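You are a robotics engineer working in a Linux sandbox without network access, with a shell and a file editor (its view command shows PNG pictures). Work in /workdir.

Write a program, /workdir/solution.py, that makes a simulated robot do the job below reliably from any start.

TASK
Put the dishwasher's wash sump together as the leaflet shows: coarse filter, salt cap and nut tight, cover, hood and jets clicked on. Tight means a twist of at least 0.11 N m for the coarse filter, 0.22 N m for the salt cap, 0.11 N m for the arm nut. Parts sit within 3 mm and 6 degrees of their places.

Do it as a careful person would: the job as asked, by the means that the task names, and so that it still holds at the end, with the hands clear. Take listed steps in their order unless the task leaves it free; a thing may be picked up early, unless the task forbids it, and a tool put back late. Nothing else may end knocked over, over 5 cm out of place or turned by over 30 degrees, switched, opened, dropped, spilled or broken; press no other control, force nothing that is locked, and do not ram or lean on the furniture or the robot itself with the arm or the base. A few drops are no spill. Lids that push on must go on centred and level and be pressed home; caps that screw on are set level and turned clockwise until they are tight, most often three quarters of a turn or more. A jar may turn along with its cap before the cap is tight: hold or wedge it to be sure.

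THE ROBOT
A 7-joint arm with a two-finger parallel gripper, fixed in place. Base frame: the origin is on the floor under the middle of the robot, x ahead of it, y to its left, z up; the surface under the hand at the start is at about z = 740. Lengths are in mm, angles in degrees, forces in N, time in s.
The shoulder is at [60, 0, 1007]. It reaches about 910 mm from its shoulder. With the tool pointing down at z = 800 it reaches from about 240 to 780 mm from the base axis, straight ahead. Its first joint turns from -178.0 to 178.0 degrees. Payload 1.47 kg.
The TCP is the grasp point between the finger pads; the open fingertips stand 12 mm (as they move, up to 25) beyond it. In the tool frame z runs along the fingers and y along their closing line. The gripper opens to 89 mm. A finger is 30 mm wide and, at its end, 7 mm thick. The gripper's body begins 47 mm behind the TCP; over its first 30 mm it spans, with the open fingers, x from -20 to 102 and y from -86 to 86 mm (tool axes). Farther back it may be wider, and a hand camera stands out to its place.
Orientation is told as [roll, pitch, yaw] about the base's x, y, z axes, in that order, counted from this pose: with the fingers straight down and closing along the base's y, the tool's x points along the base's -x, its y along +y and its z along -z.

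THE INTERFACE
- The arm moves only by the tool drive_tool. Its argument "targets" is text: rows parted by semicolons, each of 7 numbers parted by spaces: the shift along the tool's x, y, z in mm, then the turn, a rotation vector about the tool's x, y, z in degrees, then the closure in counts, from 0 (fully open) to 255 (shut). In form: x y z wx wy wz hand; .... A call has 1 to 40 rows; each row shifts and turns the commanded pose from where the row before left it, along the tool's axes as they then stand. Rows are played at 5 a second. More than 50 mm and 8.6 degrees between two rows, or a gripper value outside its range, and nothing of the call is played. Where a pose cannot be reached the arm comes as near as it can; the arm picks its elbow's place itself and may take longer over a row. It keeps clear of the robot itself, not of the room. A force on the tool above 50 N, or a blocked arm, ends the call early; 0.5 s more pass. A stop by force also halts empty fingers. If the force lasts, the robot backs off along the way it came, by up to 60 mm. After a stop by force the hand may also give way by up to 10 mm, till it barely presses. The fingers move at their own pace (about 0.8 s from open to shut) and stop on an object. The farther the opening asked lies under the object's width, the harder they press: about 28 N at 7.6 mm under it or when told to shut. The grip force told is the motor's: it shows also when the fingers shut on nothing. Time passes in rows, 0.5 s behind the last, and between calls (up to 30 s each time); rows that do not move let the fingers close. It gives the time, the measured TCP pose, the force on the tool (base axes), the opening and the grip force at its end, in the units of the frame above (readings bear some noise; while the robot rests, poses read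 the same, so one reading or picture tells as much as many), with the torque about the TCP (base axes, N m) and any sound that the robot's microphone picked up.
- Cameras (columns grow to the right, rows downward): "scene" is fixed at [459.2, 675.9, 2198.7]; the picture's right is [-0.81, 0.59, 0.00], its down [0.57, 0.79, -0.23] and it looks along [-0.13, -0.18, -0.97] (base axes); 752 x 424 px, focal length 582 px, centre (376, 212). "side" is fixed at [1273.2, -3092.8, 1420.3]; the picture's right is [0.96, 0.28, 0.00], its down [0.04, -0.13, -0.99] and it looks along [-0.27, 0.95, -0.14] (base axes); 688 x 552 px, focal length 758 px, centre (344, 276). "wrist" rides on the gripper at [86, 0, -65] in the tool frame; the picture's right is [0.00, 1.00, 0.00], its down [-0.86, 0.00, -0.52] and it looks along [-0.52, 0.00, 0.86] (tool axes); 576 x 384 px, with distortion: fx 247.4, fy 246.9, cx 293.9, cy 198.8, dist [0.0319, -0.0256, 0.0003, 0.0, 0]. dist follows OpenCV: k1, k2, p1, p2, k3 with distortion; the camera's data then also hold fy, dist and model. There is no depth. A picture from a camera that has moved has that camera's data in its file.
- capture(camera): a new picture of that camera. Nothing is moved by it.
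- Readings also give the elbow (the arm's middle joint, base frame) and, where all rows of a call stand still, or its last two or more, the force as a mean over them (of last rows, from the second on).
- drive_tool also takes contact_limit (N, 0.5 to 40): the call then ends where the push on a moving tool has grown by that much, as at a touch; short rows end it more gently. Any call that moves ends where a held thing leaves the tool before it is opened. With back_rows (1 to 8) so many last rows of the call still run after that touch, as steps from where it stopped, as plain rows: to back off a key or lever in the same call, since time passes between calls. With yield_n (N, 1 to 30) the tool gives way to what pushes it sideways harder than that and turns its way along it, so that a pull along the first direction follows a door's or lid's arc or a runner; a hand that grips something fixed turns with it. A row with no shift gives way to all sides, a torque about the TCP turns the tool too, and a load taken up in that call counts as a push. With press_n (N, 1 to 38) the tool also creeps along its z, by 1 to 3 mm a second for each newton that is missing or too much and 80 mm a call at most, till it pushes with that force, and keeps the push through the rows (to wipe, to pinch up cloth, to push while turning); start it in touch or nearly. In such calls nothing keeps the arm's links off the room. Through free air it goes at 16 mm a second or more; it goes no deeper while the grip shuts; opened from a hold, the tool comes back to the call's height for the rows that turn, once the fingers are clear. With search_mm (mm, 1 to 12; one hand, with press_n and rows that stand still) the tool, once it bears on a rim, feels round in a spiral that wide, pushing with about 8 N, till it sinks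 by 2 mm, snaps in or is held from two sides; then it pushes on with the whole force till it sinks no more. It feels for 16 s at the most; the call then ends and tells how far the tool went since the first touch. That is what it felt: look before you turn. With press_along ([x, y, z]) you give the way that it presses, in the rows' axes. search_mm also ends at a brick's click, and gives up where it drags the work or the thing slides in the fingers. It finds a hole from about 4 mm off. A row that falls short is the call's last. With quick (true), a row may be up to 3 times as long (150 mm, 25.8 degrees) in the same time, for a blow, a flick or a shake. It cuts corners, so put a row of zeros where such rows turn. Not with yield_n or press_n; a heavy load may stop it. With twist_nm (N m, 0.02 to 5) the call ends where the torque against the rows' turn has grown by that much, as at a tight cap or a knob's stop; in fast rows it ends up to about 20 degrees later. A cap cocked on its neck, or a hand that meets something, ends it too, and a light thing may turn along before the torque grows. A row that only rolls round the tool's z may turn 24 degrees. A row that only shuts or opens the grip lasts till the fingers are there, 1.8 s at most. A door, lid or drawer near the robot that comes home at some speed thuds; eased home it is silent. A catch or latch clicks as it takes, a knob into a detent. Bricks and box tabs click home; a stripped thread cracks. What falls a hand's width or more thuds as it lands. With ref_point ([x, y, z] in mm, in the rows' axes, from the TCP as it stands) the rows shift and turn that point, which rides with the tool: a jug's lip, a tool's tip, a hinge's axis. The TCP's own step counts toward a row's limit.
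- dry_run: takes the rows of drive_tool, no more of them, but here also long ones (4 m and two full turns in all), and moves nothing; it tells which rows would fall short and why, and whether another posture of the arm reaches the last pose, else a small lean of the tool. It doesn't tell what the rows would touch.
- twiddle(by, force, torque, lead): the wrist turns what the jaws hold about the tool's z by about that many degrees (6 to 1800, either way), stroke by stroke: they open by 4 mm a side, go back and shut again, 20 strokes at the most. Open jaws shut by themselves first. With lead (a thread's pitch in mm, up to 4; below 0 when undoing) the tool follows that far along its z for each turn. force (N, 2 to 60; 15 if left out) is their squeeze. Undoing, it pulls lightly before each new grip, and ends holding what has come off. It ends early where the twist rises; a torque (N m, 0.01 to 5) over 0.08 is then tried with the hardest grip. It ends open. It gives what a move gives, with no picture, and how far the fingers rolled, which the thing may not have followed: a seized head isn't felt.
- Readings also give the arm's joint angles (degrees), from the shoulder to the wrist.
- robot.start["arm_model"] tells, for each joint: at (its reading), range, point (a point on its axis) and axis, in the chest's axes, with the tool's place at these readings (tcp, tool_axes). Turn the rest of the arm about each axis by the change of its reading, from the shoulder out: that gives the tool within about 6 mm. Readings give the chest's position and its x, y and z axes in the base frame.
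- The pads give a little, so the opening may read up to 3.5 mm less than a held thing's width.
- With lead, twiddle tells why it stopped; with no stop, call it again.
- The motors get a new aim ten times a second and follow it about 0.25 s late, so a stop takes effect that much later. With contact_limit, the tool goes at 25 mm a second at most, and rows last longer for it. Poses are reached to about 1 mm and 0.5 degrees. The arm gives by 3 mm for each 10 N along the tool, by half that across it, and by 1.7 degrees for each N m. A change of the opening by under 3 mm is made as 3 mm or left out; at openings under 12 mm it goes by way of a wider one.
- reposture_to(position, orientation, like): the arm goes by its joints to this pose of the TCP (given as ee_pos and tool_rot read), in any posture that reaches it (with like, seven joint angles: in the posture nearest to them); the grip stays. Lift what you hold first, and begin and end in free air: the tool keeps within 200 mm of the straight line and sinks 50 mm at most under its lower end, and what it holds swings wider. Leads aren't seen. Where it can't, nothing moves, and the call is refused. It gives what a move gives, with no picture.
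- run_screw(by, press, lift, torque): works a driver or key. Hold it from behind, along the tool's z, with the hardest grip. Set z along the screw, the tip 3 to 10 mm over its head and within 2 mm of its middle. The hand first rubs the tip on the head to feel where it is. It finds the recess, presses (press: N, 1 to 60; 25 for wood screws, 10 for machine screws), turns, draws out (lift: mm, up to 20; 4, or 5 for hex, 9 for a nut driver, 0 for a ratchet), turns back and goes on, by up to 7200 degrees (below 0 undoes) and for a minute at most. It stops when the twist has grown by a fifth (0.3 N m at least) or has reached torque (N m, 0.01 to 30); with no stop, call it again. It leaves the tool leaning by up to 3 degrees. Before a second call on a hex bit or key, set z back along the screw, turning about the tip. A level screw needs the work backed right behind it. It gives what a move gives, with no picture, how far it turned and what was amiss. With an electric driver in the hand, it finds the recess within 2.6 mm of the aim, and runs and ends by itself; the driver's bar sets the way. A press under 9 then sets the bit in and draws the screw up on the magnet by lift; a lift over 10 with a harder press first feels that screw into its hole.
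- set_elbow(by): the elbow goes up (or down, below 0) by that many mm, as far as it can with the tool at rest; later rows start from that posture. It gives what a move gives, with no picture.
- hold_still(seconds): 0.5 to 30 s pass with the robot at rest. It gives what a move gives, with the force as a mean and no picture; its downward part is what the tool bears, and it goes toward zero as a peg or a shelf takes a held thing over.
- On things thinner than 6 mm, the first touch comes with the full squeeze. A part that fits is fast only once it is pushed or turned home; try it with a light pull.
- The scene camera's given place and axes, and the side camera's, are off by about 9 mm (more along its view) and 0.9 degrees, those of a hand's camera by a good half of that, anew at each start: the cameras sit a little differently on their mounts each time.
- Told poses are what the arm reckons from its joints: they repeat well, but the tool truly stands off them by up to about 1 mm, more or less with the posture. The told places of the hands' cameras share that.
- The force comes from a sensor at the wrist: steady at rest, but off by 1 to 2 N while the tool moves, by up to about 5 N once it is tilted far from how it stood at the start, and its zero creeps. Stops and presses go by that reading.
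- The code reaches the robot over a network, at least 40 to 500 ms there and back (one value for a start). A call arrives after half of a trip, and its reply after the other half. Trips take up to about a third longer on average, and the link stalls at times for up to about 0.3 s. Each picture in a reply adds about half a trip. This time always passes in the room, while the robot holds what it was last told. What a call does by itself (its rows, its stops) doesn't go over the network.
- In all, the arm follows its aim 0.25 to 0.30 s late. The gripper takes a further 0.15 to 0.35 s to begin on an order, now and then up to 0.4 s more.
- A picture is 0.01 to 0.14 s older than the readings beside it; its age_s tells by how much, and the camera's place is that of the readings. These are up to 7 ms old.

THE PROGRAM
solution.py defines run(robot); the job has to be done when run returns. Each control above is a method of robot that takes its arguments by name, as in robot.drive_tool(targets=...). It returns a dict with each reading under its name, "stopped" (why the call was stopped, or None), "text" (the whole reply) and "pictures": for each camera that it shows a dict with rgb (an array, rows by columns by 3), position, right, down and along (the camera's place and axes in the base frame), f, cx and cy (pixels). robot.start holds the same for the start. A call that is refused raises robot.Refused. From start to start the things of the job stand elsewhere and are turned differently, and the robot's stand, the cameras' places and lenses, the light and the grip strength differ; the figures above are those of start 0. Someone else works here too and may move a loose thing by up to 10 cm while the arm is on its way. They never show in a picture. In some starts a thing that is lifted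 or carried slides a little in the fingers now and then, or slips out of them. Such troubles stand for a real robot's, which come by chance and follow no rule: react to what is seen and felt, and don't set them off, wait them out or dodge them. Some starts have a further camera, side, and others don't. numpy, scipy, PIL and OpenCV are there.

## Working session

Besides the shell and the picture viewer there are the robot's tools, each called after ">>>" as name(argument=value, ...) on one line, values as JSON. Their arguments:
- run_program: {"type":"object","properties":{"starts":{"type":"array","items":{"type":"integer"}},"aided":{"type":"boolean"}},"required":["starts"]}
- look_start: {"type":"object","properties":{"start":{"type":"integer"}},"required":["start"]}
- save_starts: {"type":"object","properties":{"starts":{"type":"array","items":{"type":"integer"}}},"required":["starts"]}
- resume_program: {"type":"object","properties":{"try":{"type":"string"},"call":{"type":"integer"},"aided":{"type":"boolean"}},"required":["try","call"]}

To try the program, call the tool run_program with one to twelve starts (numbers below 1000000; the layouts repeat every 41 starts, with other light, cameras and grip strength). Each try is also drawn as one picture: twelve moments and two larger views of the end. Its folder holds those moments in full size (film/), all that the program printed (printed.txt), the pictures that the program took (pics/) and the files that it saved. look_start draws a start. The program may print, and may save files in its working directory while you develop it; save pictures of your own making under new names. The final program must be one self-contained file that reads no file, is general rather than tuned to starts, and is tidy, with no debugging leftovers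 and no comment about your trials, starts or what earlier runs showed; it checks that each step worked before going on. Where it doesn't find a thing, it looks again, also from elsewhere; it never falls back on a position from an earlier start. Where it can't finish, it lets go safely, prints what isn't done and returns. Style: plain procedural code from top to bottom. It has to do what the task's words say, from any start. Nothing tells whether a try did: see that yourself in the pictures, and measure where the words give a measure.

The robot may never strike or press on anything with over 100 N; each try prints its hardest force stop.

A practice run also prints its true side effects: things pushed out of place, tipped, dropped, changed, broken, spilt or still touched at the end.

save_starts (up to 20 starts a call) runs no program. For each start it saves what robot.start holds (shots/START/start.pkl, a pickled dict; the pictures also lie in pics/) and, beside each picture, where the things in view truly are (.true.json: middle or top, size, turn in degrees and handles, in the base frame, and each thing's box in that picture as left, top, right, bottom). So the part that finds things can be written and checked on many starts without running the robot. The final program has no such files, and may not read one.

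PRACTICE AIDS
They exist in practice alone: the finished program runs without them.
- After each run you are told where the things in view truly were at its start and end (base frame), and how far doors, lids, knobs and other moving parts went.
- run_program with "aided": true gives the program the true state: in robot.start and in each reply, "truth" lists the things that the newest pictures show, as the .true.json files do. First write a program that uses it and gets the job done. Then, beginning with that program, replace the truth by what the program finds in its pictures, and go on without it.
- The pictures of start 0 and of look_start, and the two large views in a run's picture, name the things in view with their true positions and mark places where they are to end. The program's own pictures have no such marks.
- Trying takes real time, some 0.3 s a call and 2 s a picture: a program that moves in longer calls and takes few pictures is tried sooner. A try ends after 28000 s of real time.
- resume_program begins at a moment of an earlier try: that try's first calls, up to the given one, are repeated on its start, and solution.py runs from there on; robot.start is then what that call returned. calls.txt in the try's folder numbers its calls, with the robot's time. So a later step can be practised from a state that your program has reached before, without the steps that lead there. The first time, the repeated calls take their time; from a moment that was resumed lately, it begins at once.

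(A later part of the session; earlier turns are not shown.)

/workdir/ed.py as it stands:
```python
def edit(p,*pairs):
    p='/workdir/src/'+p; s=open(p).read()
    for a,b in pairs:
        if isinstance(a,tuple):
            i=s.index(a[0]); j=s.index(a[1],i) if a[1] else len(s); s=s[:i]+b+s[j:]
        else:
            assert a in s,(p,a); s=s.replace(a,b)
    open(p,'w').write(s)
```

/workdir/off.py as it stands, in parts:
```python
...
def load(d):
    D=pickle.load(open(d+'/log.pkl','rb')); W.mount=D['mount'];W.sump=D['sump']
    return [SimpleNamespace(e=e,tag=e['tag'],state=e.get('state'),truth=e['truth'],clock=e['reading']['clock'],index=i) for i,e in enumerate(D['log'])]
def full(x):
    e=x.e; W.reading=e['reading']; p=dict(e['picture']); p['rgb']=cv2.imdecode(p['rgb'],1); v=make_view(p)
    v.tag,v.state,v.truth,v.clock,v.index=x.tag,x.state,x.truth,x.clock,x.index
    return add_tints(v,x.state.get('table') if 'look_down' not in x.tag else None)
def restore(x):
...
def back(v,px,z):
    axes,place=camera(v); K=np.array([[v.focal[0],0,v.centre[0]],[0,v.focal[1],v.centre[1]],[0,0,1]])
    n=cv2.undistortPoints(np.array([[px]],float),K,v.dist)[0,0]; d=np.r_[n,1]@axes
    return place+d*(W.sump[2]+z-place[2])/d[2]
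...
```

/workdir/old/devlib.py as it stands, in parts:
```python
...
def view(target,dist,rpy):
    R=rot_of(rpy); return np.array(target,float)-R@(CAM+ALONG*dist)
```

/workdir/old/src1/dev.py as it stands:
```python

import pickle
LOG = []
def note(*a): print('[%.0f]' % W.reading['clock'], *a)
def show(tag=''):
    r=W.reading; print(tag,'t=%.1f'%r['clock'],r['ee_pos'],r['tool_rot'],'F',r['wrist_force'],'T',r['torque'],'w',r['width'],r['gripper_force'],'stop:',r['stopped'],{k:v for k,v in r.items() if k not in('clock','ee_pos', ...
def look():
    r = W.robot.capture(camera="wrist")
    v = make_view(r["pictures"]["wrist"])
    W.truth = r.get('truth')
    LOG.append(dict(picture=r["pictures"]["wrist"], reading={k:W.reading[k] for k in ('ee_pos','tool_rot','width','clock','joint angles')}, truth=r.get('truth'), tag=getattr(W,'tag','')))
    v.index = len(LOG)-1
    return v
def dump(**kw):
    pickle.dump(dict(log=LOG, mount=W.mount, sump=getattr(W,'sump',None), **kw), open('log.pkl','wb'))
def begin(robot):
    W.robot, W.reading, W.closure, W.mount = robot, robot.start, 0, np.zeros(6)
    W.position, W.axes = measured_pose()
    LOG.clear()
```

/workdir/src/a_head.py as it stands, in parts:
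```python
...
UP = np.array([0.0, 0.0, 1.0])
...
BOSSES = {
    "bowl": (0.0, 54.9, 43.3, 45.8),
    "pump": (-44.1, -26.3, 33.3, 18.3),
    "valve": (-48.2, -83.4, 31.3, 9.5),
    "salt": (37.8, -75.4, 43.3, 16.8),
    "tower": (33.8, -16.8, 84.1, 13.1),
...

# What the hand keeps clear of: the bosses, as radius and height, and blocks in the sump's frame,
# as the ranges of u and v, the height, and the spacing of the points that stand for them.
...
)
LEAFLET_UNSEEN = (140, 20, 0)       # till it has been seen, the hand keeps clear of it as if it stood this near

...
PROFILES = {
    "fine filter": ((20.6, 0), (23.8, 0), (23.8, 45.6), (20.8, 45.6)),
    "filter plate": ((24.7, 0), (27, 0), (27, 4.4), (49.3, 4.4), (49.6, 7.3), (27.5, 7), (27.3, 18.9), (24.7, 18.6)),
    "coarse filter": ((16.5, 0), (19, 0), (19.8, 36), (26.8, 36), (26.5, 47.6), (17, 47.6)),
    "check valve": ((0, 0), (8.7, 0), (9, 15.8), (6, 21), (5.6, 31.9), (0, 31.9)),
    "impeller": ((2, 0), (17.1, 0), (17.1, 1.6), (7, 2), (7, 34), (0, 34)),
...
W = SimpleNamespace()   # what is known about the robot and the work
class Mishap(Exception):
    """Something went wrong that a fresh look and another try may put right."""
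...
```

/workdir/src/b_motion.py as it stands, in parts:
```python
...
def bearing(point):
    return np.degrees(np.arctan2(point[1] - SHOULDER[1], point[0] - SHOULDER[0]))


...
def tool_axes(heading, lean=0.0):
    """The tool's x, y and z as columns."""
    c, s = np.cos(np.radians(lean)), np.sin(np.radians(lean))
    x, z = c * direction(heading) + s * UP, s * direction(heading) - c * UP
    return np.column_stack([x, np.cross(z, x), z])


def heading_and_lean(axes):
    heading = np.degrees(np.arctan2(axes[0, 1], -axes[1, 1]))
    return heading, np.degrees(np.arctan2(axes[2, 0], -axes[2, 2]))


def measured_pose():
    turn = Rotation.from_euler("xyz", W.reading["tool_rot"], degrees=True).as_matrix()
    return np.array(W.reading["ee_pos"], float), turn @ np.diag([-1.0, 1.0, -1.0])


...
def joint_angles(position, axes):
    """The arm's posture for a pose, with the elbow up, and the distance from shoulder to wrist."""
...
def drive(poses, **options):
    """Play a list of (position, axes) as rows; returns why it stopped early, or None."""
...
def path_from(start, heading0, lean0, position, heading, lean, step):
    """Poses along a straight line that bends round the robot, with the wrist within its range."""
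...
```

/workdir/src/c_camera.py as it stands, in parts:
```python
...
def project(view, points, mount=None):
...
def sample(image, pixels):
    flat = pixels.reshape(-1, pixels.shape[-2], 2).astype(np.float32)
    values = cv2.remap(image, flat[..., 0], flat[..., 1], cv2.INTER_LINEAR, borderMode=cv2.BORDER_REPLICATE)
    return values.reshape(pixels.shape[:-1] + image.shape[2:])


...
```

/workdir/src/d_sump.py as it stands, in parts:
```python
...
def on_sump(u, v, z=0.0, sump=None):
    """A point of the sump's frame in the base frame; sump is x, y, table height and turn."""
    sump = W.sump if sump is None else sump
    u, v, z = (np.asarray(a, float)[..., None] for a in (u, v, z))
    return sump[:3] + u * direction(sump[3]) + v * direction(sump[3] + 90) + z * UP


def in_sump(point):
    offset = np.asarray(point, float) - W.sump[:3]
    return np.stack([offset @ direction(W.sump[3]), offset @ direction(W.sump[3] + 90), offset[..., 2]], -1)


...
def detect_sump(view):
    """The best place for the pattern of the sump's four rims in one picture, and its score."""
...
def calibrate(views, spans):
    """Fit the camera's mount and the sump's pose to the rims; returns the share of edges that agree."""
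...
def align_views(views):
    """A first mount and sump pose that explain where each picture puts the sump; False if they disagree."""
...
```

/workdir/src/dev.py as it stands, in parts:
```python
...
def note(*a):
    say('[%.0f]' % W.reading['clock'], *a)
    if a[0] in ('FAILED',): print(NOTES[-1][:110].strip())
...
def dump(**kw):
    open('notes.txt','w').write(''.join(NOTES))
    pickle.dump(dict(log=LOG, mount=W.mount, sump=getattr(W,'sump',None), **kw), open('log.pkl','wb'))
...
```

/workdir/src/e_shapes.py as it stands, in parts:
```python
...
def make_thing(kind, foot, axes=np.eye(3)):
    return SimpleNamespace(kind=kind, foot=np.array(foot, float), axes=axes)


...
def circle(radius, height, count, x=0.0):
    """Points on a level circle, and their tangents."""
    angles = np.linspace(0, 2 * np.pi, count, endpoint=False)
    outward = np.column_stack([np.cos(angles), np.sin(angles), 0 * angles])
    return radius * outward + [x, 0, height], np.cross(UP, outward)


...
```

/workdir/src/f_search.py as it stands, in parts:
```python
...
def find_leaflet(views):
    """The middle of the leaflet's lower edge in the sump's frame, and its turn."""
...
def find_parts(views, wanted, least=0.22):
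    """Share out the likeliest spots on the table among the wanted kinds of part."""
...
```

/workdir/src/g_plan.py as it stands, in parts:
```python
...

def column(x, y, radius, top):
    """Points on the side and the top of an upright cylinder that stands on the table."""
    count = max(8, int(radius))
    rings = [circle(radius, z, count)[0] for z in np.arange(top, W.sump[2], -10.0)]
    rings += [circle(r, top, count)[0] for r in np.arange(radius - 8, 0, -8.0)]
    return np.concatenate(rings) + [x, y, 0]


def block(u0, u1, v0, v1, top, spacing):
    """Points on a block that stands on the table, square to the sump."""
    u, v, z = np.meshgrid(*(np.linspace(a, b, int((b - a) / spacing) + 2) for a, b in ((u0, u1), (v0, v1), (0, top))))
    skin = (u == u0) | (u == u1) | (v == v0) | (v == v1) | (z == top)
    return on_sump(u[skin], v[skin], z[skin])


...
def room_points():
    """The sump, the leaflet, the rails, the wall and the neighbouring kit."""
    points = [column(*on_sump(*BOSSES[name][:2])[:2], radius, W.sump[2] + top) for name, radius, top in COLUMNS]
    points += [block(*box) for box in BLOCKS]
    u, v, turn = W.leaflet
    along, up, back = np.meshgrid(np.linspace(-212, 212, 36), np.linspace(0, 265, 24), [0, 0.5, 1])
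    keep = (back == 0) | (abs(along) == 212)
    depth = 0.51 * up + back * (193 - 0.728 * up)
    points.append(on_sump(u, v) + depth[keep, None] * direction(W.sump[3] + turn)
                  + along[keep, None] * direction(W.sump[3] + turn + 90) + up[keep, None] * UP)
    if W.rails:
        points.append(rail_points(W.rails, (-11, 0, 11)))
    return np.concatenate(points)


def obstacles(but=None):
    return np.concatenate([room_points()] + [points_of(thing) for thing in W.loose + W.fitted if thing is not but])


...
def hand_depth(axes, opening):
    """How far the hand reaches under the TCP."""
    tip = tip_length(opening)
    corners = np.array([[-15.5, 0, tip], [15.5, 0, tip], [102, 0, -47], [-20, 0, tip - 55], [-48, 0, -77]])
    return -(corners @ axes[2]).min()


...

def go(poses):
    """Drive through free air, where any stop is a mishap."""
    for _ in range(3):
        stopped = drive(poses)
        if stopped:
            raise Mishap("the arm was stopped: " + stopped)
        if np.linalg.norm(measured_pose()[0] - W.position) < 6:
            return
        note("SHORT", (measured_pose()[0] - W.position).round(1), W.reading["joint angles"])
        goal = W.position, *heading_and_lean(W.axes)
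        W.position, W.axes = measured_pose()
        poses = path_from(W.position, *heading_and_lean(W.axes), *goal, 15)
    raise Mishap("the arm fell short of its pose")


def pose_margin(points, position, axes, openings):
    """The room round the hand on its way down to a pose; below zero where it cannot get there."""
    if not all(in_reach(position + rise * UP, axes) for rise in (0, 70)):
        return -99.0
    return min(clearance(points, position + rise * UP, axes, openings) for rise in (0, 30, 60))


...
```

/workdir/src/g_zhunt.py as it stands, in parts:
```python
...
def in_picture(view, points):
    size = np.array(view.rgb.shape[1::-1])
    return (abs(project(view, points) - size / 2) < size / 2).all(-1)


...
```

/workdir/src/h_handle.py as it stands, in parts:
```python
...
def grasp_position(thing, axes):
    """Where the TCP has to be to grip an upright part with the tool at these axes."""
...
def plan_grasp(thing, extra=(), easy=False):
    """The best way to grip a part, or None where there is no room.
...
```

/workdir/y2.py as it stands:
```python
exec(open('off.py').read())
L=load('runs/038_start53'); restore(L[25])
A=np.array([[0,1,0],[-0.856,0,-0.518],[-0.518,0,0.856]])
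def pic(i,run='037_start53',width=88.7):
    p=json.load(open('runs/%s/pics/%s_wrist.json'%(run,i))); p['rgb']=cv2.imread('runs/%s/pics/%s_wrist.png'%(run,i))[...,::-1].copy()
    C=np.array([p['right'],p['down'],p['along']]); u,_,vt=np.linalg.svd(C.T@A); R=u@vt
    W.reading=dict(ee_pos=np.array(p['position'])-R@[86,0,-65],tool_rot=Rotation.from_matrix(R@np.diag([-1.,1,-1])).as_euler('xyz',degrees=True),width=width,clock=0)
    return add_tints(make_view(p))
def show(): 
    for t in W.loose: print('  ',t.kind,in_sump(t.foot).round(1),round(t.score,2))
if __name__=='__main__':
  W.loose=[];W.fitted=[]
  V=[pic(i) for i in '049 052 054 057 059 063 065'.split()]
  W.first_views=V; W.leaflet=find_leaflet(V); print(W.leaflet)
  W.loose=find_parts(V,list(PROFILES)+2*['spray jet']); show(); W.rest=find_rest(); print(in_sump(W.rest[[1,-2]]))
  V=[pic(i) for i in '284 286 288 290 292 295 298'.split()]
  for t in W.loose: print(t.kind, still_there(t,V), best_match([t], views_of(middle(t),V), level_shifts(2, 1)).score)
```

View /workdir/m.png

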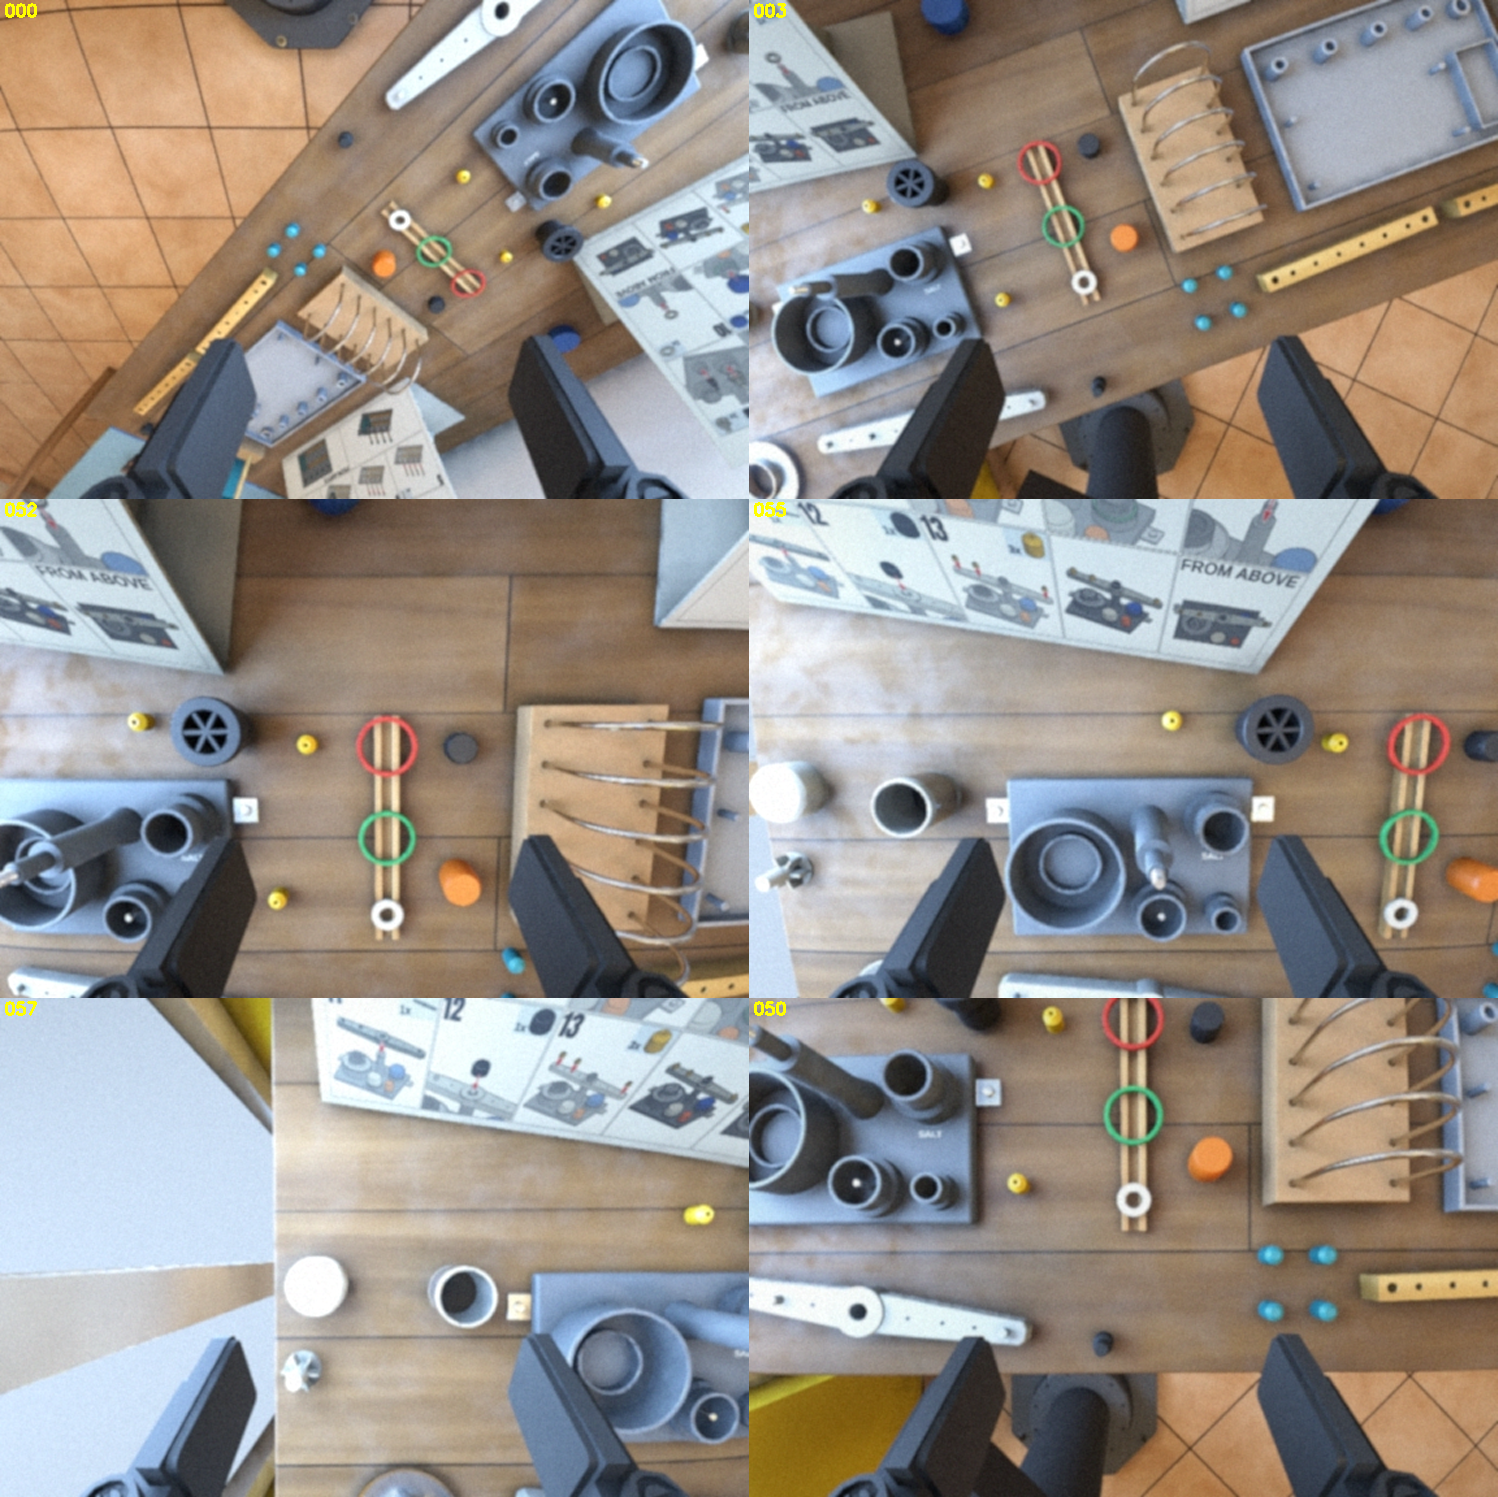

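```bash
cd /workdir; cat > y5.py <<'E'
exec(open('y2.py').read().split("if __name__")[0])
R='041_start35'
W.mount=np.zeros(6)
v=pic('008',R); s=detect_sump(v); print(s); W.sump=s[1]
V=[pic(i,R) for i in '010 014 018 022 024 027'.split()]
print(align_views(V)); print(calibrate(V,(4,3,2,1.5)))
V2=[pic(i,R) for i in '029 034 036 041 044'.split()]
print(calibrate(V+V2,(3,2,1.5,1.5)),W.sump,W.mount)
print('cap',in_sump([693,550,750]))
v=pic('000',R)
for px in ((470,445),(560,385),(600,358),(650,328)): print('wall',in_sump(back(v,np.array(px)/1.3,0)).round())
for px in ((465,412),(412,385),(432,440)): print('nb',in_sump(back(v,np.array(px)/1.3,0)).round())
v=pic('052',R)
for px in ((657,626),(749,632),(668,499),(228,672),(243,499)): print('nb',in_sump(back(v,(np.array(px)-[0,499])/1.3,0)).round())
v=pic('003',R)
for px in ((918,155),(893,12),(1183,22),(1260,0)): print('own',in_sump(back(v,(np.array(px)-[749,0])/1.3,0)).round())
pickle.dump((W.sump,W.mount),open('s35.pkl','wb'))
E
timeout 500 python y5.py; sed -n 1,400p runs/041_start35/calls.txt | cut -c1-100 | grep -n capture | head -30
```

```text
(0.7689465, array([312., 468., 740.,  46.]))
True
0.6479166666666667
0.5924242424242424 [315.40486153 467.95339841 739.99966326  45.08118246] [ 0.12068617 -0.21624806 -0.28517436  0.03489194 -2.31540279  0.0417545 ]
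cap [ 324.71935496 -209.44467992   10.00033674]
wall [ 502. -550.    0.]
wall [ 457. -283.    0.]
wall [ 440. -187.    0.]
wall [431. -86.   0.]
nb [ 389. -477.    0.]
nb [ 238. -497.    0.]
nb [ 420. -600.    0.]
nb [ 207. -494.    0.]
nb [ 204. -581.    0.]
nb [ 313. -496.    0.]
nb [ 170. -114.    0.]
nb [ 311. -136.    0.]
own [ 170. -111.    0.]
own [ 356. -144.    0.]
own [ 212. -489.    0.]
own [ 204. -591.    0.]
3:3 5.1 s capture
6:6 11.4 s capture
8:8 14.4 s capture
11:11 18.6 s capture
14:14 23.5 s capture
17:17 28.9 s capture
19:19 31.7 s capture
21:21 46.0 s capture
23:23 48.7 s capture
27:27 53.7 s capture
29:29 55.4 s capture
33:33 60.2 s capture
36:36 64.0 s capture
40:40 71.8 s capture
42:42 73.9 s capture
44:44 76.1 s capture
46:46 78.4 s capture
48:48 80.4 s capture
50:50 82.9 s capture
53:53 85.8 s capture
55:55 118.0 s capture
64:64 132.2 s capture
71:71 144.0 s capture
74:74 147.2 s capture
82:82 159.7 s capture
88:88 168.3 s capture
93:93 174.1 s capture
102:102 187.4 s capture
121:121 226.9 s capture
123:123 229.8 s capture
```

```bash
cd /workdir; cat > y6.py <<'E'
exec(open('y2.py').read().split("if __name__")[0])
R='041_start35'
W.sump,W.mount=pickle.load(open('s35.pkl','rb'))
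ims=[]
for i in ('000','003','052'):
    v=pic(i,R)
    u,vv=np.mgrid[560:-260:-1.25,200:-700:-1.25]
    P=on_sump(u,vv); px=project(v,P); I=sample(v.rgb,px)*in_picture(v,P)[...,None]
    I=np.ascontiguousarray((255*(I/255)**0.7).astype(np.uint8)[...,::-1])
    for a in range(-200,561,100):
        y=int((560-a)/1.25); cv2.line(I,(0,y),(I.shape[1],y),(0,255,255),1); cv2.putText(I,str(a),(0,y),0,0.5,(0,255,255))
    for a in range(-600,201,100):
        x=int((200-a)/1.25); cv2.line(I,(x,0),(x,I.shape[0]),(0,255,255),1); cv2.putText(I,str(a),(x,12),0,0.5,(0,255,255))
    ims.append(I)
cv2.imwrite('m.png',np.hstack(ims[:2]))
E
timeout 500 python y6.py; python - <<'E'
import json,glob
for s in (0,5):
    for f in glob.glob('/workdir/shots/%d/*.true.json'%s)+glob.glob('/workdir/shots/%d/pics/*.true.json'%s):
        d=json.load(open(f)); print(f,[t['name'] for t in (d if isinstance(d,list) else d.get('things',d))])
E
```

```text
/workdir/shots/0/pics/000_wrist.true.json ['fine filter', 'filter plate', 'pump impeller', 'pump seal', 'check valve', 'salt seal', 'bearing ring', 'spray arm', 'coarse filter', 'pump cover', 'valve hood', 'salt cap', 'arm nut', 'spray jet', 'spray jet', 'spray jet']
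/workdir/shots/0/pics/000_side.true.json ['fine filter', 'filter plate', 'pump impeller', 'pump seal', 'check valve', 'salt seal', 'bearing ring', 'spray arm', 'coarse filter', 'pump cover', 'valve hood', 'salt cap', 'arm nut', 'spray jet', 'spray jet', 'spray jet']
/workdir/shots/0/pics/000_scene.true.json ['fine filter', 'filter plate', 'pump impeller', 'pump seal', 'check valve', 'salt seal', 'bearing ring', 'spray arm', 'coarse filter', 'pump cover', 'valve hood', 'salt cap', 'arm nut', 'spray jet', 'spray jet', 'spray jet']
/workdir/shots/5/pics/000_wrist.true.json ['fine filter', 'filter plate', 'pump seal', 'check valve', 'salt seal', 'bearing ring', 'spray arm', 'coarse filter', 'pump cover', 'valve hood', 'salt cap', 'arm nut', 'spray jet', 'spray jet', 'ring rest', 'plate hoop']
/workdir/shots/5/pics/000_side.true.json ['fine filter', 'filter plate', 'pump seal', 'check valve', 'salt seal', 'bearing ring', 'spray arm', 'coarse filter', 'pump cover', 'valve hood', 'salt cap', 'arm nut', 'spray jet', 'spray jet', 'ring rest', 'plate hoop']
/workdir/shots/5/pics/000_scene.true.json ['fine filter', 'filter plate', 'pump seal', 'check valve', 'salt seal', 'bearing ring', 'spray arm', 'coarse filter', 'pump cover', 'valve hood', 'salt cap', 'arm nut', 'spray jet', 'spray jet', 'ring rest', 'plate hoop']
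```

View /workdir/m.png

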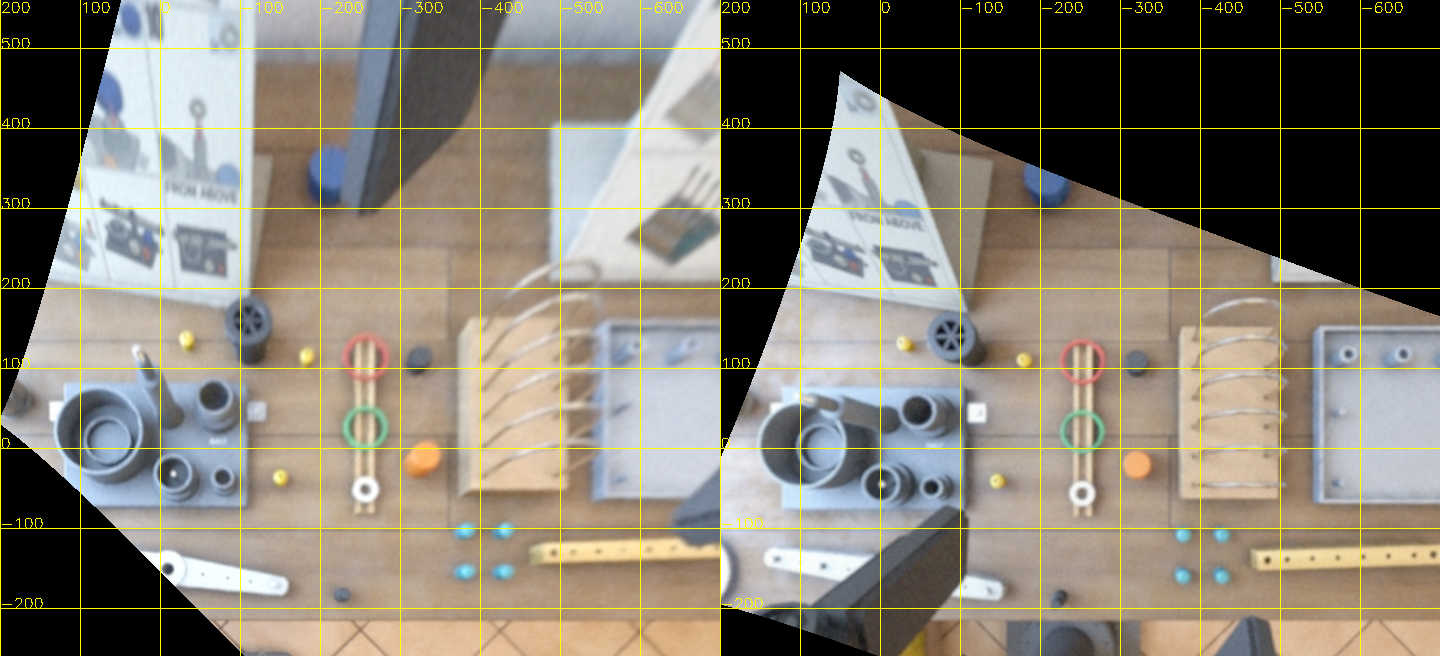

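```bash
cd /workdir; grep -h " pick " runs/*/notes.txt | python -c "
import sys,re
S=set()
for l in sys.stdin:
    m=re.search(r'pick ([a-z ]+) \[\s*(-?\d+)\.\s+(-?\d+)\.\s+(-?\d+)\.\s*\] tilt (\d+)',l)
    if m and int(m[2])>185 and int(m[5])<3: S.add((m[1],round(int(m[2]),-1),round(int(m[3]),-1)))
for s in sorted(S,key=lambda s:s[1]): print(s)
"; python - <<'E'
import json,glob,numpy as np
for s in range(30):
    T={}
    for f in glob.glob('/workdir/shots/%d/pics/*.true.json'%s):
        d=json.load(open(f)); d=d if isinstance(d,list) else d.get('things',d)
        for t in d: T[(t['name'],tuple(np.round(t.get('centre',t.get('top')))))]=1
    far=[(k[0],round(np.hypot(k[1][0]-60,k[1][1])),k[1][:2]) for k in T if k[0] in ('fine filter', 'filter plate', 'pump impeller', 'pump seal', 'check valve', 'salt seal', 'bearing ring', 'spray arm', 'coarse filter', 'pump cover', 'valve hood', 'salt cap', 'arm nut', 'spray jet')]
    print(s,len(far),[(a,b) for a,b,c in far if b>700])
E
```

```text
('spray jet', 190, -260)
('impeller', 190, 290)
('spray jet', 190, -250)
('pump cover', 190, 290)
('pump seal', 200, -270)
('valve hood', 200, -330)
('valve hood', 200, -320)
('impeller', 200, 230)
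('arm nut', 210, -320)
('salt cap', 220, -300)
('fine filter', 230, 220)
('valve hood', 240, -280)
('valve hood', 240, -310)
('coarse filter', 240, 250)
('spray jet', 250, -240)
('valve hood', 250, -310)
('pump cover', 260, 280)
0 16 [('fine filter', 701)]
1 15 [('fine filter', 743), ('coarse filter', 702), ('valve hood', 734)]
2 15 [('coarse filter', 780), ('pump cover', 708)]
3 16 []
4 14 []
5 14 [('valve hood', 757)]
6 16 [('fine filter', 788), ('coarse filter', 710), ('spray jet', 705), ('spray jet', 750)]
7 16 [('valve hood', 729)]
8 15 [('salt cap', 708)]
9 16 [('fine filter', 740), ('pump impeller', 706), ('valve hood', 761)]
10 16 [('fine filter', 715), ('pump cover', 703), ('valve hood', 832)]
11 16 [('fine filter', 730), ('pump seal', 722), ('valve hood', 715)]
12 16 [('spray jet', 718)]
13 13 [('coarse filter', 784)]
14 14 []
15 15 []
16 15 []
17 16 [('fine filter', 723), ('check valve', 720), ('coarse filter', 829)]
18 16 [('fine filter', 721), ('pump impeller', 724), ('coarse filter', 702)]
19 15 [('fine filter', 712)]
20 16 []
21 16 [('pump cover', 791)]
22 16 [('fine filter', 829)]
23 11 [('pump cover', 716)]
24 16 [('pump impeller', 806), ('coarse filter', 708)]
25 16 []
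26 16 []
27 16 [('pump impeller', 753), ('pump seal', 703), ('coarse filter', 793), ('spray jet', 771)]
28 16 [('coarse filter', 763)]
29 12 []
```

```bash
cd /workdir; cat > y7.py <<'E'
exec(open('y2.py').read().split("if __name__")[0])
R='041_start35'
W.sump,W.mount=pickle.load(open('s35.pkl','rb'))
W.loose=[];W.fitted=[];W.blocked=[];W.rails=None;W.held=None
V=[pic(i,R) for i in '050 052 055 057 059 062 065'.split()]
W.first_views=V; W.leaflet=find_leaflet(V); print(W.leaflet)
W.table = np.median([view.table for view in V], axis=0); print([v.table.round(2) for v in V])
W.loose=find_parts(V,list(PROFILES)+2*['spray jet']); show()
W.position,W.axes=measured_pose()
cap=make_thing('salt cap',on_sump(325,-209))
g=plan_grasp(cap); print(g)
for lean in (20,30,38,45,52,60):
    for h in (-30,-15,0,15,30):
        ax=tool_axes(bearing(cap.foot)+h,lean); p=grasp_position(cap,ax)
        print(lean,h,[round(joint_angles(p+r*UP,ax)[1]) for r in (0,70)],joint_angles(p,ax)[0].round(),round(pose_margin(obstacles(),p,ax,(52,63)),1), round(p[2]-hand_depth(ax,52)-740,1))
pickle.dump((W.leaflet,W.loose,W.table),open('s35b.pkl','wb'))
E
timeout 500 python y7.py
```

```text
(200.0, 95.0, -9.0)
[array([ 4.9 ,  0.13, -0.  ], dtype=float32), array([ 4.96,  0.22, -0.  ], dtype=float32), array([ 4.94,  0.04, -0.  ], dtype=float32), array([5.13, 0.15, 0.01], dtype=float32), array([5.15, 0.12, 0.  ], dtype=float32), array([ 4.96,  0.06, -0.  ], dtype=float32), array([ 4.88,  0.07, -0.  ], dtype=float32)]
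   bearing ring [ -56. -255.    9.] 0.86
   salt seal [  19.4 -255.1    9. ] 0.73
   fine filter [ 59.6 182.5   0. ] 0.72
   filter plate [-150.   229.3    0. ] 0.72
   pump seal [ 104.2 -254.7    9. ] 0.71
   valve hood [ -21.7 -322.2    0. ] 0.67
   spray arm [-152.9  -15.5    0. ] 0.64
   spray jet [ -40.5 -151.     0. ] 0.61
   arm nut [ 102.8 -320.9    0. ] 0.59
   spray jet [ 106.8 -183.3    0. ] 0.59
   pump cover [ 66.9 307.4   0. ] 0.58
   coarse filter [ 120.  -114.9    0. ] 0.57
   spray jet [127.6 -37.    0. ] 0.57
   check valve [-184.1 -226.     0. ] 0.51
   impeller [-11.3 322.1   0. ] 0.29
namespace(cost=8.173071740086577, thing=namespace(kind='salt cap', foot=array([692.88328324, 550.51271734, 739.99966326]), axes=array([[1., 0., 0.],
       [0., 1., 0.],
       [0., 0., 1.]])), heading=61.01833531324487, lean=38, position=array([689.20150215, 543.86559272, 772.02930096]), width=52, gap=63, ready=False)
20 -30 [694, 695] [ 44.  82.   0.  23. -12.  59.  37.] -99.0 4.8
20 -15 [686, 687] [42. 82.  0. 23. -7. 56. 19.] -99.0 4.8
20 0 [683, 684] [41. 82.  0. 23.  0. 55. -0.] -99.0 4.8
20 15 [686, 687] [ 40.  82.   0.  23.   7.  56. -19.] -99.0 4.8
20 30 [694, 695] [ 38.  82.   0.  23.  12.  59. -37.] -99.0 4.8
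30 -30 [664, 662] [ 45.  84.   0.  23. -21.  49.  44.] -99.0 4.7
30 -15 [652, 649] [ 43.  85.   0.  23. -12.  44.  23.] -99.0 4.7
30 0 [648, 645] [41. 81.  0. 30.  0. 39. -0.] -99.0 4.7
30 15 [652, 649] [ 39.  85.   0.  23.  12.  44. -23.] -99.0 4.7
30 30 [664, 662] [ 37.  84.   0.  23.  21.  49. -44.] -99.0 4.7
38 -30 [645, 641] [ 45.  79.   0.  36. -34.  38.  56.] -99.0 4.7
38 -15 [631, 626] [ 42.  72.   0.  50. -26.  23.  36.] -12.9 4.7
38 0 [625, 619] [41. 71.  0. 54. -0. 17. -0.] -0.5 4.7
38 15 [631, 626] [ 40.  72.   0.  50.  26.  23. -36.] 9.1 4.7
38 30 [645, 641] [ 37.  79.   0.  36.  34.  38. -56.] -99.0 4.7
45 -30 [634, 627] [ 44.  73.   0.  48. -52.  30.  72.] -30.6 4.6
45 -15 [618, 611] [ 41.  70.   0.  58. -54.  13.  48.] -99.0 4.6
45 0 [611, 602] [41. 69.  0. 62.  0.  3.  0.] -99.0 4.6
45 15 [618, 611] [ 41.  70.   0.  58.  54.  13. -48.] -99.0 4.6
45 30 [634, 627] [ 38.  73.   0.  48.  52.  30. -72.] 10.0 4.6
52 -30 [627, 618] [ 45.  71.   0.  53. -73.  27.  88.] -30.6 4.6
52 -15 [605, 595] [  43.   70.    0.   65. -112.   15.   34.] -99.0 4.6
52 0 [602, 589] [  41.   70.    0.   67. -180.    9.    0.] -99.0 4.6
52 15 [605, 595] [ 39.  70.   0.  65. 112.  15. -34.] -99.0 4.6
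52 30 [627, 618] [ 37.  71.   0.  53.  73.  27. -88.] 19.2 4.6
60 -30 [622, 612] [ 45.  71.   0.  56. -93.  29. 107.] -30.6 4.6
60 -15 [605, 590] [  40.   69.    0.   66. -138.   18.   80.] -99.0 4.6
60 0 [599, 582] [ 41.  73.   0.  68. 180.  21.   0.] -99.0 4.6
60 15 [605, 590] [ 42.  69.   0.  66. 138.  18. -80.] -99.0 4.6
60 30 [622, 612] [  37.   71.    0.   56.   93.   29. -107.] -3.8 4.6
```

```bash
cd /workdir; cat runs/041_start36/printed.txt; grep -n "" runs/041_start36/calls.txt | sed -n '1,3p;590,640p' | cut -c1-200; grep -h "squared" runs/039*/notes.txt runs/038*/notes.txt | head -60
```

```text
The coarse filter is tight: 0.19 N m after 355 degrees.
The salt cap is tight: 0.36 N m after 730 degrees.
The arm nut is tight: 0.19 N m after 2155 degrees.
Trying again: the arm was stopped: stopped in row 2: the held thing left the tool; the commanded pose is now the measured one.
Stopped: the spray jet was not found. Not fitted: spray jet.
1:1 3.2 s reposture_to
2:2 5.7 s drive_tool
3:3 5.8 s capture
590:590 1009.1 s drive_tool
591:591 1010.2 s drive_tool
592:592 1011.3 s drive_tool
593:593 1012.4 s drive_tool
594:594 1013.5 s drive_tool
595:595 1014.5 s drive_tool
596:596 1015.6 s drive_tool
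597:597 1016.7 s drive_tool
598:598 1017.8 s drive_tool
599:599 1018.9 s drive_tool
600:600 1020.6 s drive_tool
601:601 1021.9 s drive_tool
602:602 1024.0 s drive_tool
603:603 1025.3 s drive_tool
604:604 1027.7 s drive_tool
605:605 1028.7 s reposture_to
606:606 1029.8 s drive_tool
607:607 1030.0 s capture
608:608 1031.2 s drive_tool
609:609 1033.8 s drive_tool
610:610 1036.1 s drive_tool
611:611 1037.4 s drive_tool
612:612 1038.9 s drive_tool
613:613 1040.3 s drive_tool
614:614 1043.2 s drive_tool
615:615 1044.4 s reposture_to
616:616 1047.1 s drive_tool
617:617 1048.4 s reposture_to
618:618 1049.5 s reposture_to
619:619 1049.7 s capture
620:620 1051.1 s drive_tool
621:621 1053.8 s drive_tool
622:622 1056.5 s drive_tool
623:623 1057.6 s drive_tool
624:624 1058.6 s drive_tool
625:625 1059.7 s drive_tool
626:626 1060.8 s drive_tool
627:627 1061.9 s drive_tool
628:628 1063.0 s drive_tool
629:629 1064.1 s drive_tool
630:630 1065.5 s drive_tool
631:631 1067.0 s drive_tool
632:632 1068.9 s drive_tool
633:633 1070.2 s drive_tool
634:634 1072.0 s drive_tool
635:635 1073.2 s reposture_to
636:636 1074.3 s drive_tool
637:637 1074.4 s capture
638:638 1075.6 s drive_tool
639:639 1078.3 s drive_tool
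640:640 1080.6 s drive_toolgrep: runs/039*/notes.txt: No such file or directory
```

```bash
cd /workdir; cp -r src old/src_041; grep -h "squared" runs/040*/notes.txt | head -20; python - <<'E'
from ed import edit
edit('g_plan.py',
(('def go(poses):','def pose_margin'),'''def go(poses):
    """Drive through free air, where any stop is a mishap, unless it only tells of a part that was let go."""
    goal = poses[-1][0], *heading_and_lean(poses[-1][1])
    for _ in range(4):
        stopped = drive(poses)
        if stopped and "left the tool" not in stopped:
            raise Mishap("the arm was stopped: " + stopped)
        if not stopped and np.linalg.norm(measured_pose()[0] - goal[0]) < 6:
            return
        note("SHORT", (measured_pose()[0] - goal[0]).round(1), W.reading["joint angles"])
        W.position, W.axes = measured_pose()
        poses = path_from(W.position, *heading_and_lean(W.axes), *goal, 15)
    raise Mishap("the arm fell short of its pose")


'''),
(('def column(','def block('),'''def column(boss, radius, top, bore):
    """Points on the side of an upright cylinder round a boss, and on its top as far in as the bore."""
    count = max(8, int(radius))
    rings = [circle(radius, z, count)[0] for z in np.arange(top, 0, -10.0)]
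    rings += [circle(r, top, count)[0] for r in np.arange(radius - 8, bore, -8.0)]
    return np.concatenate(rings) + on_sump(*BOSSES[boss][:2])


'''),
('''    points = [column(*on_sump(*BOSSES[name][:2])[:2], radius, W.sump[2] + top) for name, radius, top in COLUMNS]
    points += [block(*box) for box in BLOCKS]
''','''    points = [column(*sizes) for sizes in COLUMNS] + [block(*sizes) for sizes in BLOCKS]
'''),
('"""The sump, the leaflet, the rails, the wall and the neighbouring kit."""','"""The sump, the leaflet, the rails, the walls and the neighbouring kit."""'))
edit('a_head.py',
(('# What the hand keeps clear of','LEAFLET_UNSEEN'),'''# What the hand keeps clear of: the bosses, as radius, height and bore, and blocks in the sump's frame,
# as the ranges of u and v, the height, and the spacing of the points that stand for them.
COLUMNS = (("bowl", 50, 43, 46), ("bowl", 46, 43, 46), ("bowl", 27, 24, 0), ("pump", 27, 22, 0), ("pump", 22, 33, 0),
           ("valve", 14, 31, 0), ("salt", 26, 26, 0), ("salt", 22, 43, 0),
           ("tower", 13.5, 84, 0), ("tower", 7, 105, 0), ("tower", 4.5, 118, 0))
BLOCKS = (
    (-75.5, 75.5, -110.5, 110.5, 12, 7), (33, 57, -132, 132, 8, 10),        # the sump's base and its clamps
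    (-700, 300, 390, 391, 560, 25), (470, 471, -500, 390, 400, 30),         # the walls
    (-66, 142, -490, -372, 30, 14), (-54, 94, -478, -384, 80, 14),          # the neighbouring kit
    (-54, 94, -465, -395, 113, 14), (-190, -105, -450, -366, 20, 14),
)
'''))
E
python - <<'E'
exec(open('/workdir/off.py').read())
import glob,re
S=set()
for f in sorted(glob.glob('/workdir/runs/*/notes.txt')):
    t=open(f).read()
    m=re.search(r'sump \[\s*(\S+)\s+(\S+)\s+(\S+)\s+([^\s\]]+)',t); l=re.search(r'leaflet \((\S+), (\S+), (\S+)\)',t)
    if m and l: S.add((int(f.split('start')[1].split('/')[0])%41,round(float(m[1]),-1),round(float(m[2]),-1),round(float(m[4])),round(float(l[1]),-1),round(float(l[2]),-1),l[3]))
D={}
for s in sorted(S): D[s[0]]=s
for s in D.values(): print(s)
E
```

```text
3.5:15 [358] squared 1.0 90.2 [-0.7  0.6  4. ]
8.8:15 [404] squared -1.2 89.8 [-0.4  0.5  3.9]
4.3:14 [449] squared 0.3 89.8 [-1.5  0.9  4.3]
3.7:15 [445] squared -0.2 89.9 [-0.7  0.6  4.4]
4.8:14 [492] squared 0.3 90.5 [-1.8  2.4  2.2]
3.7:15 [541] squared 0.6 90.2 [-1.9  1.6  3.7]
4.4:13 [371] squared 1.6 90.1 [0.7 0.5 4.4]
9.3:13 [413] squared -1.3 90.3 [ 0.7 -0.5  2.5]
4.4:14 [458] squared 0.4 89.9 [-0.1  1.3  4.6]
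4.8:14 [490] squared -0.2 89.8 [-0.6  0.4  3.7]
8.0:13 [539] squared -1.8 89.7 [-0.1  1.   3.2]
4.0:14 [589] squared 0.6 90.1 [-1.9  1.5  2.9]
4.5:14 [444] squared 1.4 90.2 [ 0.4 -0.8  4.2]
9.2:14 [492] squared -1.3 90.1 [-0.9  0.1  3.4]
4.6:13 [539] squared 0.2 89.9 [-1.4  0.4  4.2]
3.3:14 [457] squared -0.6 90.0 [-1.4  0.6  4.8]
9.5:14 [505] squared -1.5 90.3 [0.1 0.6 2.3]
4.4:15 [550] squared -0.9 89.9 [0.2 0.2 4.5]
(0, 310.0, 470.0, 45, 180.0, 30.0, '-1.0')
(1, 420.0, 430.0, 45, 180.0, -0.0, '0.0')
(2, 310.0, 470.0, 45, 180.0, -0.0, '-3.0')
(3, 450.0, 60.0, 0, 210.0, 20.0, '-7.0')
(4, 310.0, 400.0, 45, 180.0, 40.0, '-2.0')
(5, 380.0, 400.0, 45, 220.0, -10.0, '4.0')
(6, 380.0, 470.0, 45, 200.0, 90.0, '-10.0')
(7, 380.0, 400.0, 45, 150.0, -0.0, '-1.0')
(8, 310.0, 400.0, 45, 220.0, -10.0, '7.0')
(9, 310.0, 470.0, 45, 210.0, 10.0, '-7.0')
(10, 380.0, 470.0, 45, 200.0, -40.0, '2.0')
(11, 310.0, 470.0, 45, 210.0, 80.0, '-5.0')
(12, 350.0, 430.0, 45, 200.0, 10.0, '-1.0')
(13, 310.0, 400.0, 45, 210.0, -30.0, '-6.0')
(14, 450.0, 10.0, 0, 200.0, -10.0, '-3.0')
(15, 380.0, 400.0, 45, 220.0, 10.0, '14.0')
(16, 450.0, 60.0, 0, 210.0, 0.0, '9.0')
(17, 380.0, 470.0, 45, 200.0, -40.0, '3.0')
(18, 420.0, 430.0, 45, 180.0, -50.0, '-1.0')
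(19, 280.0, 430.0, 45, 210.0, 20.0, '2.0')
(20, 450.0, -40.0, 0, 190.0, -30.0, '-7.0')
(21, 350.0, 360.0, 45, 190.0, 0.0, '-1.0')
(22, 310.0, 470.0, 45, 200.0, -60.0, '5.0')
(23, 280.0, 430.0, 45, 200.0, 40.0, '-2.0')
(24, 500.0, 210.0, 0, 200.0, 0.0, '1.0')
(25, 500.0, 110.0, 0, 200.0, -30.0, '-1.0')
(26, 450.0, 10.0, 0, 200.0, 30.0, '4.0')
(27, 350.0, 430.0, 45, 210.0, 40.0, '-3.0')
(28, 380.0, 470.0, 45, 180.0, -20.0, '2.0')
(29, 380.0, 470.0, 45, 200.0, -40.0, '6.0')
```

```bash
cd /workdir; cat > y8.py <<'E'
exec(open('off.py').read())
import os
seen=set(); ims=[]
for d in sorted(glob.glob('runs/0[23]*'),reverse=True):
    k=int(d.split('start')[1])%41
    if k in seen or not os.path.exists(d+'/log.pkl'): continue
    try:
        L=load(d); X=[x for x in L if 'look_down' in x.tag]
        if len(X)<2: continue
        v=full(X[1])
    except Exception as e: continue
    seen.add(k)
    u,vv=np.mgrid[340:120:-1.5,-200:-620:-1.5]
    P=on_sump(u,vv); I=sample(v.rgb,project(v,P))*in_picture(v,P)[...,None]
    I=np.ascontiguousarray((255*(I/255)**0.7).astype(np.uint8)[...,::-1])
    for a in (-400,-500): x=int((-200-a)/1.5); cv2.line(I,(x,0),(x,I.shape[0]),(0,255,255),1)
    cv2.putText(I,str(k),(2,14),0,0.5,(0,255,255)); ims.append(I)
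    if len(ims)==20: break
while len(ims)%5: ims.append(ims[0]*0)
cv2.imwrite('m.png',np.vstack([np.hstack(ims[i:i+5]) for i in range(0,len(ims),5)]))
E
timeout 550 python y8.py
```

```text
(no output)
```

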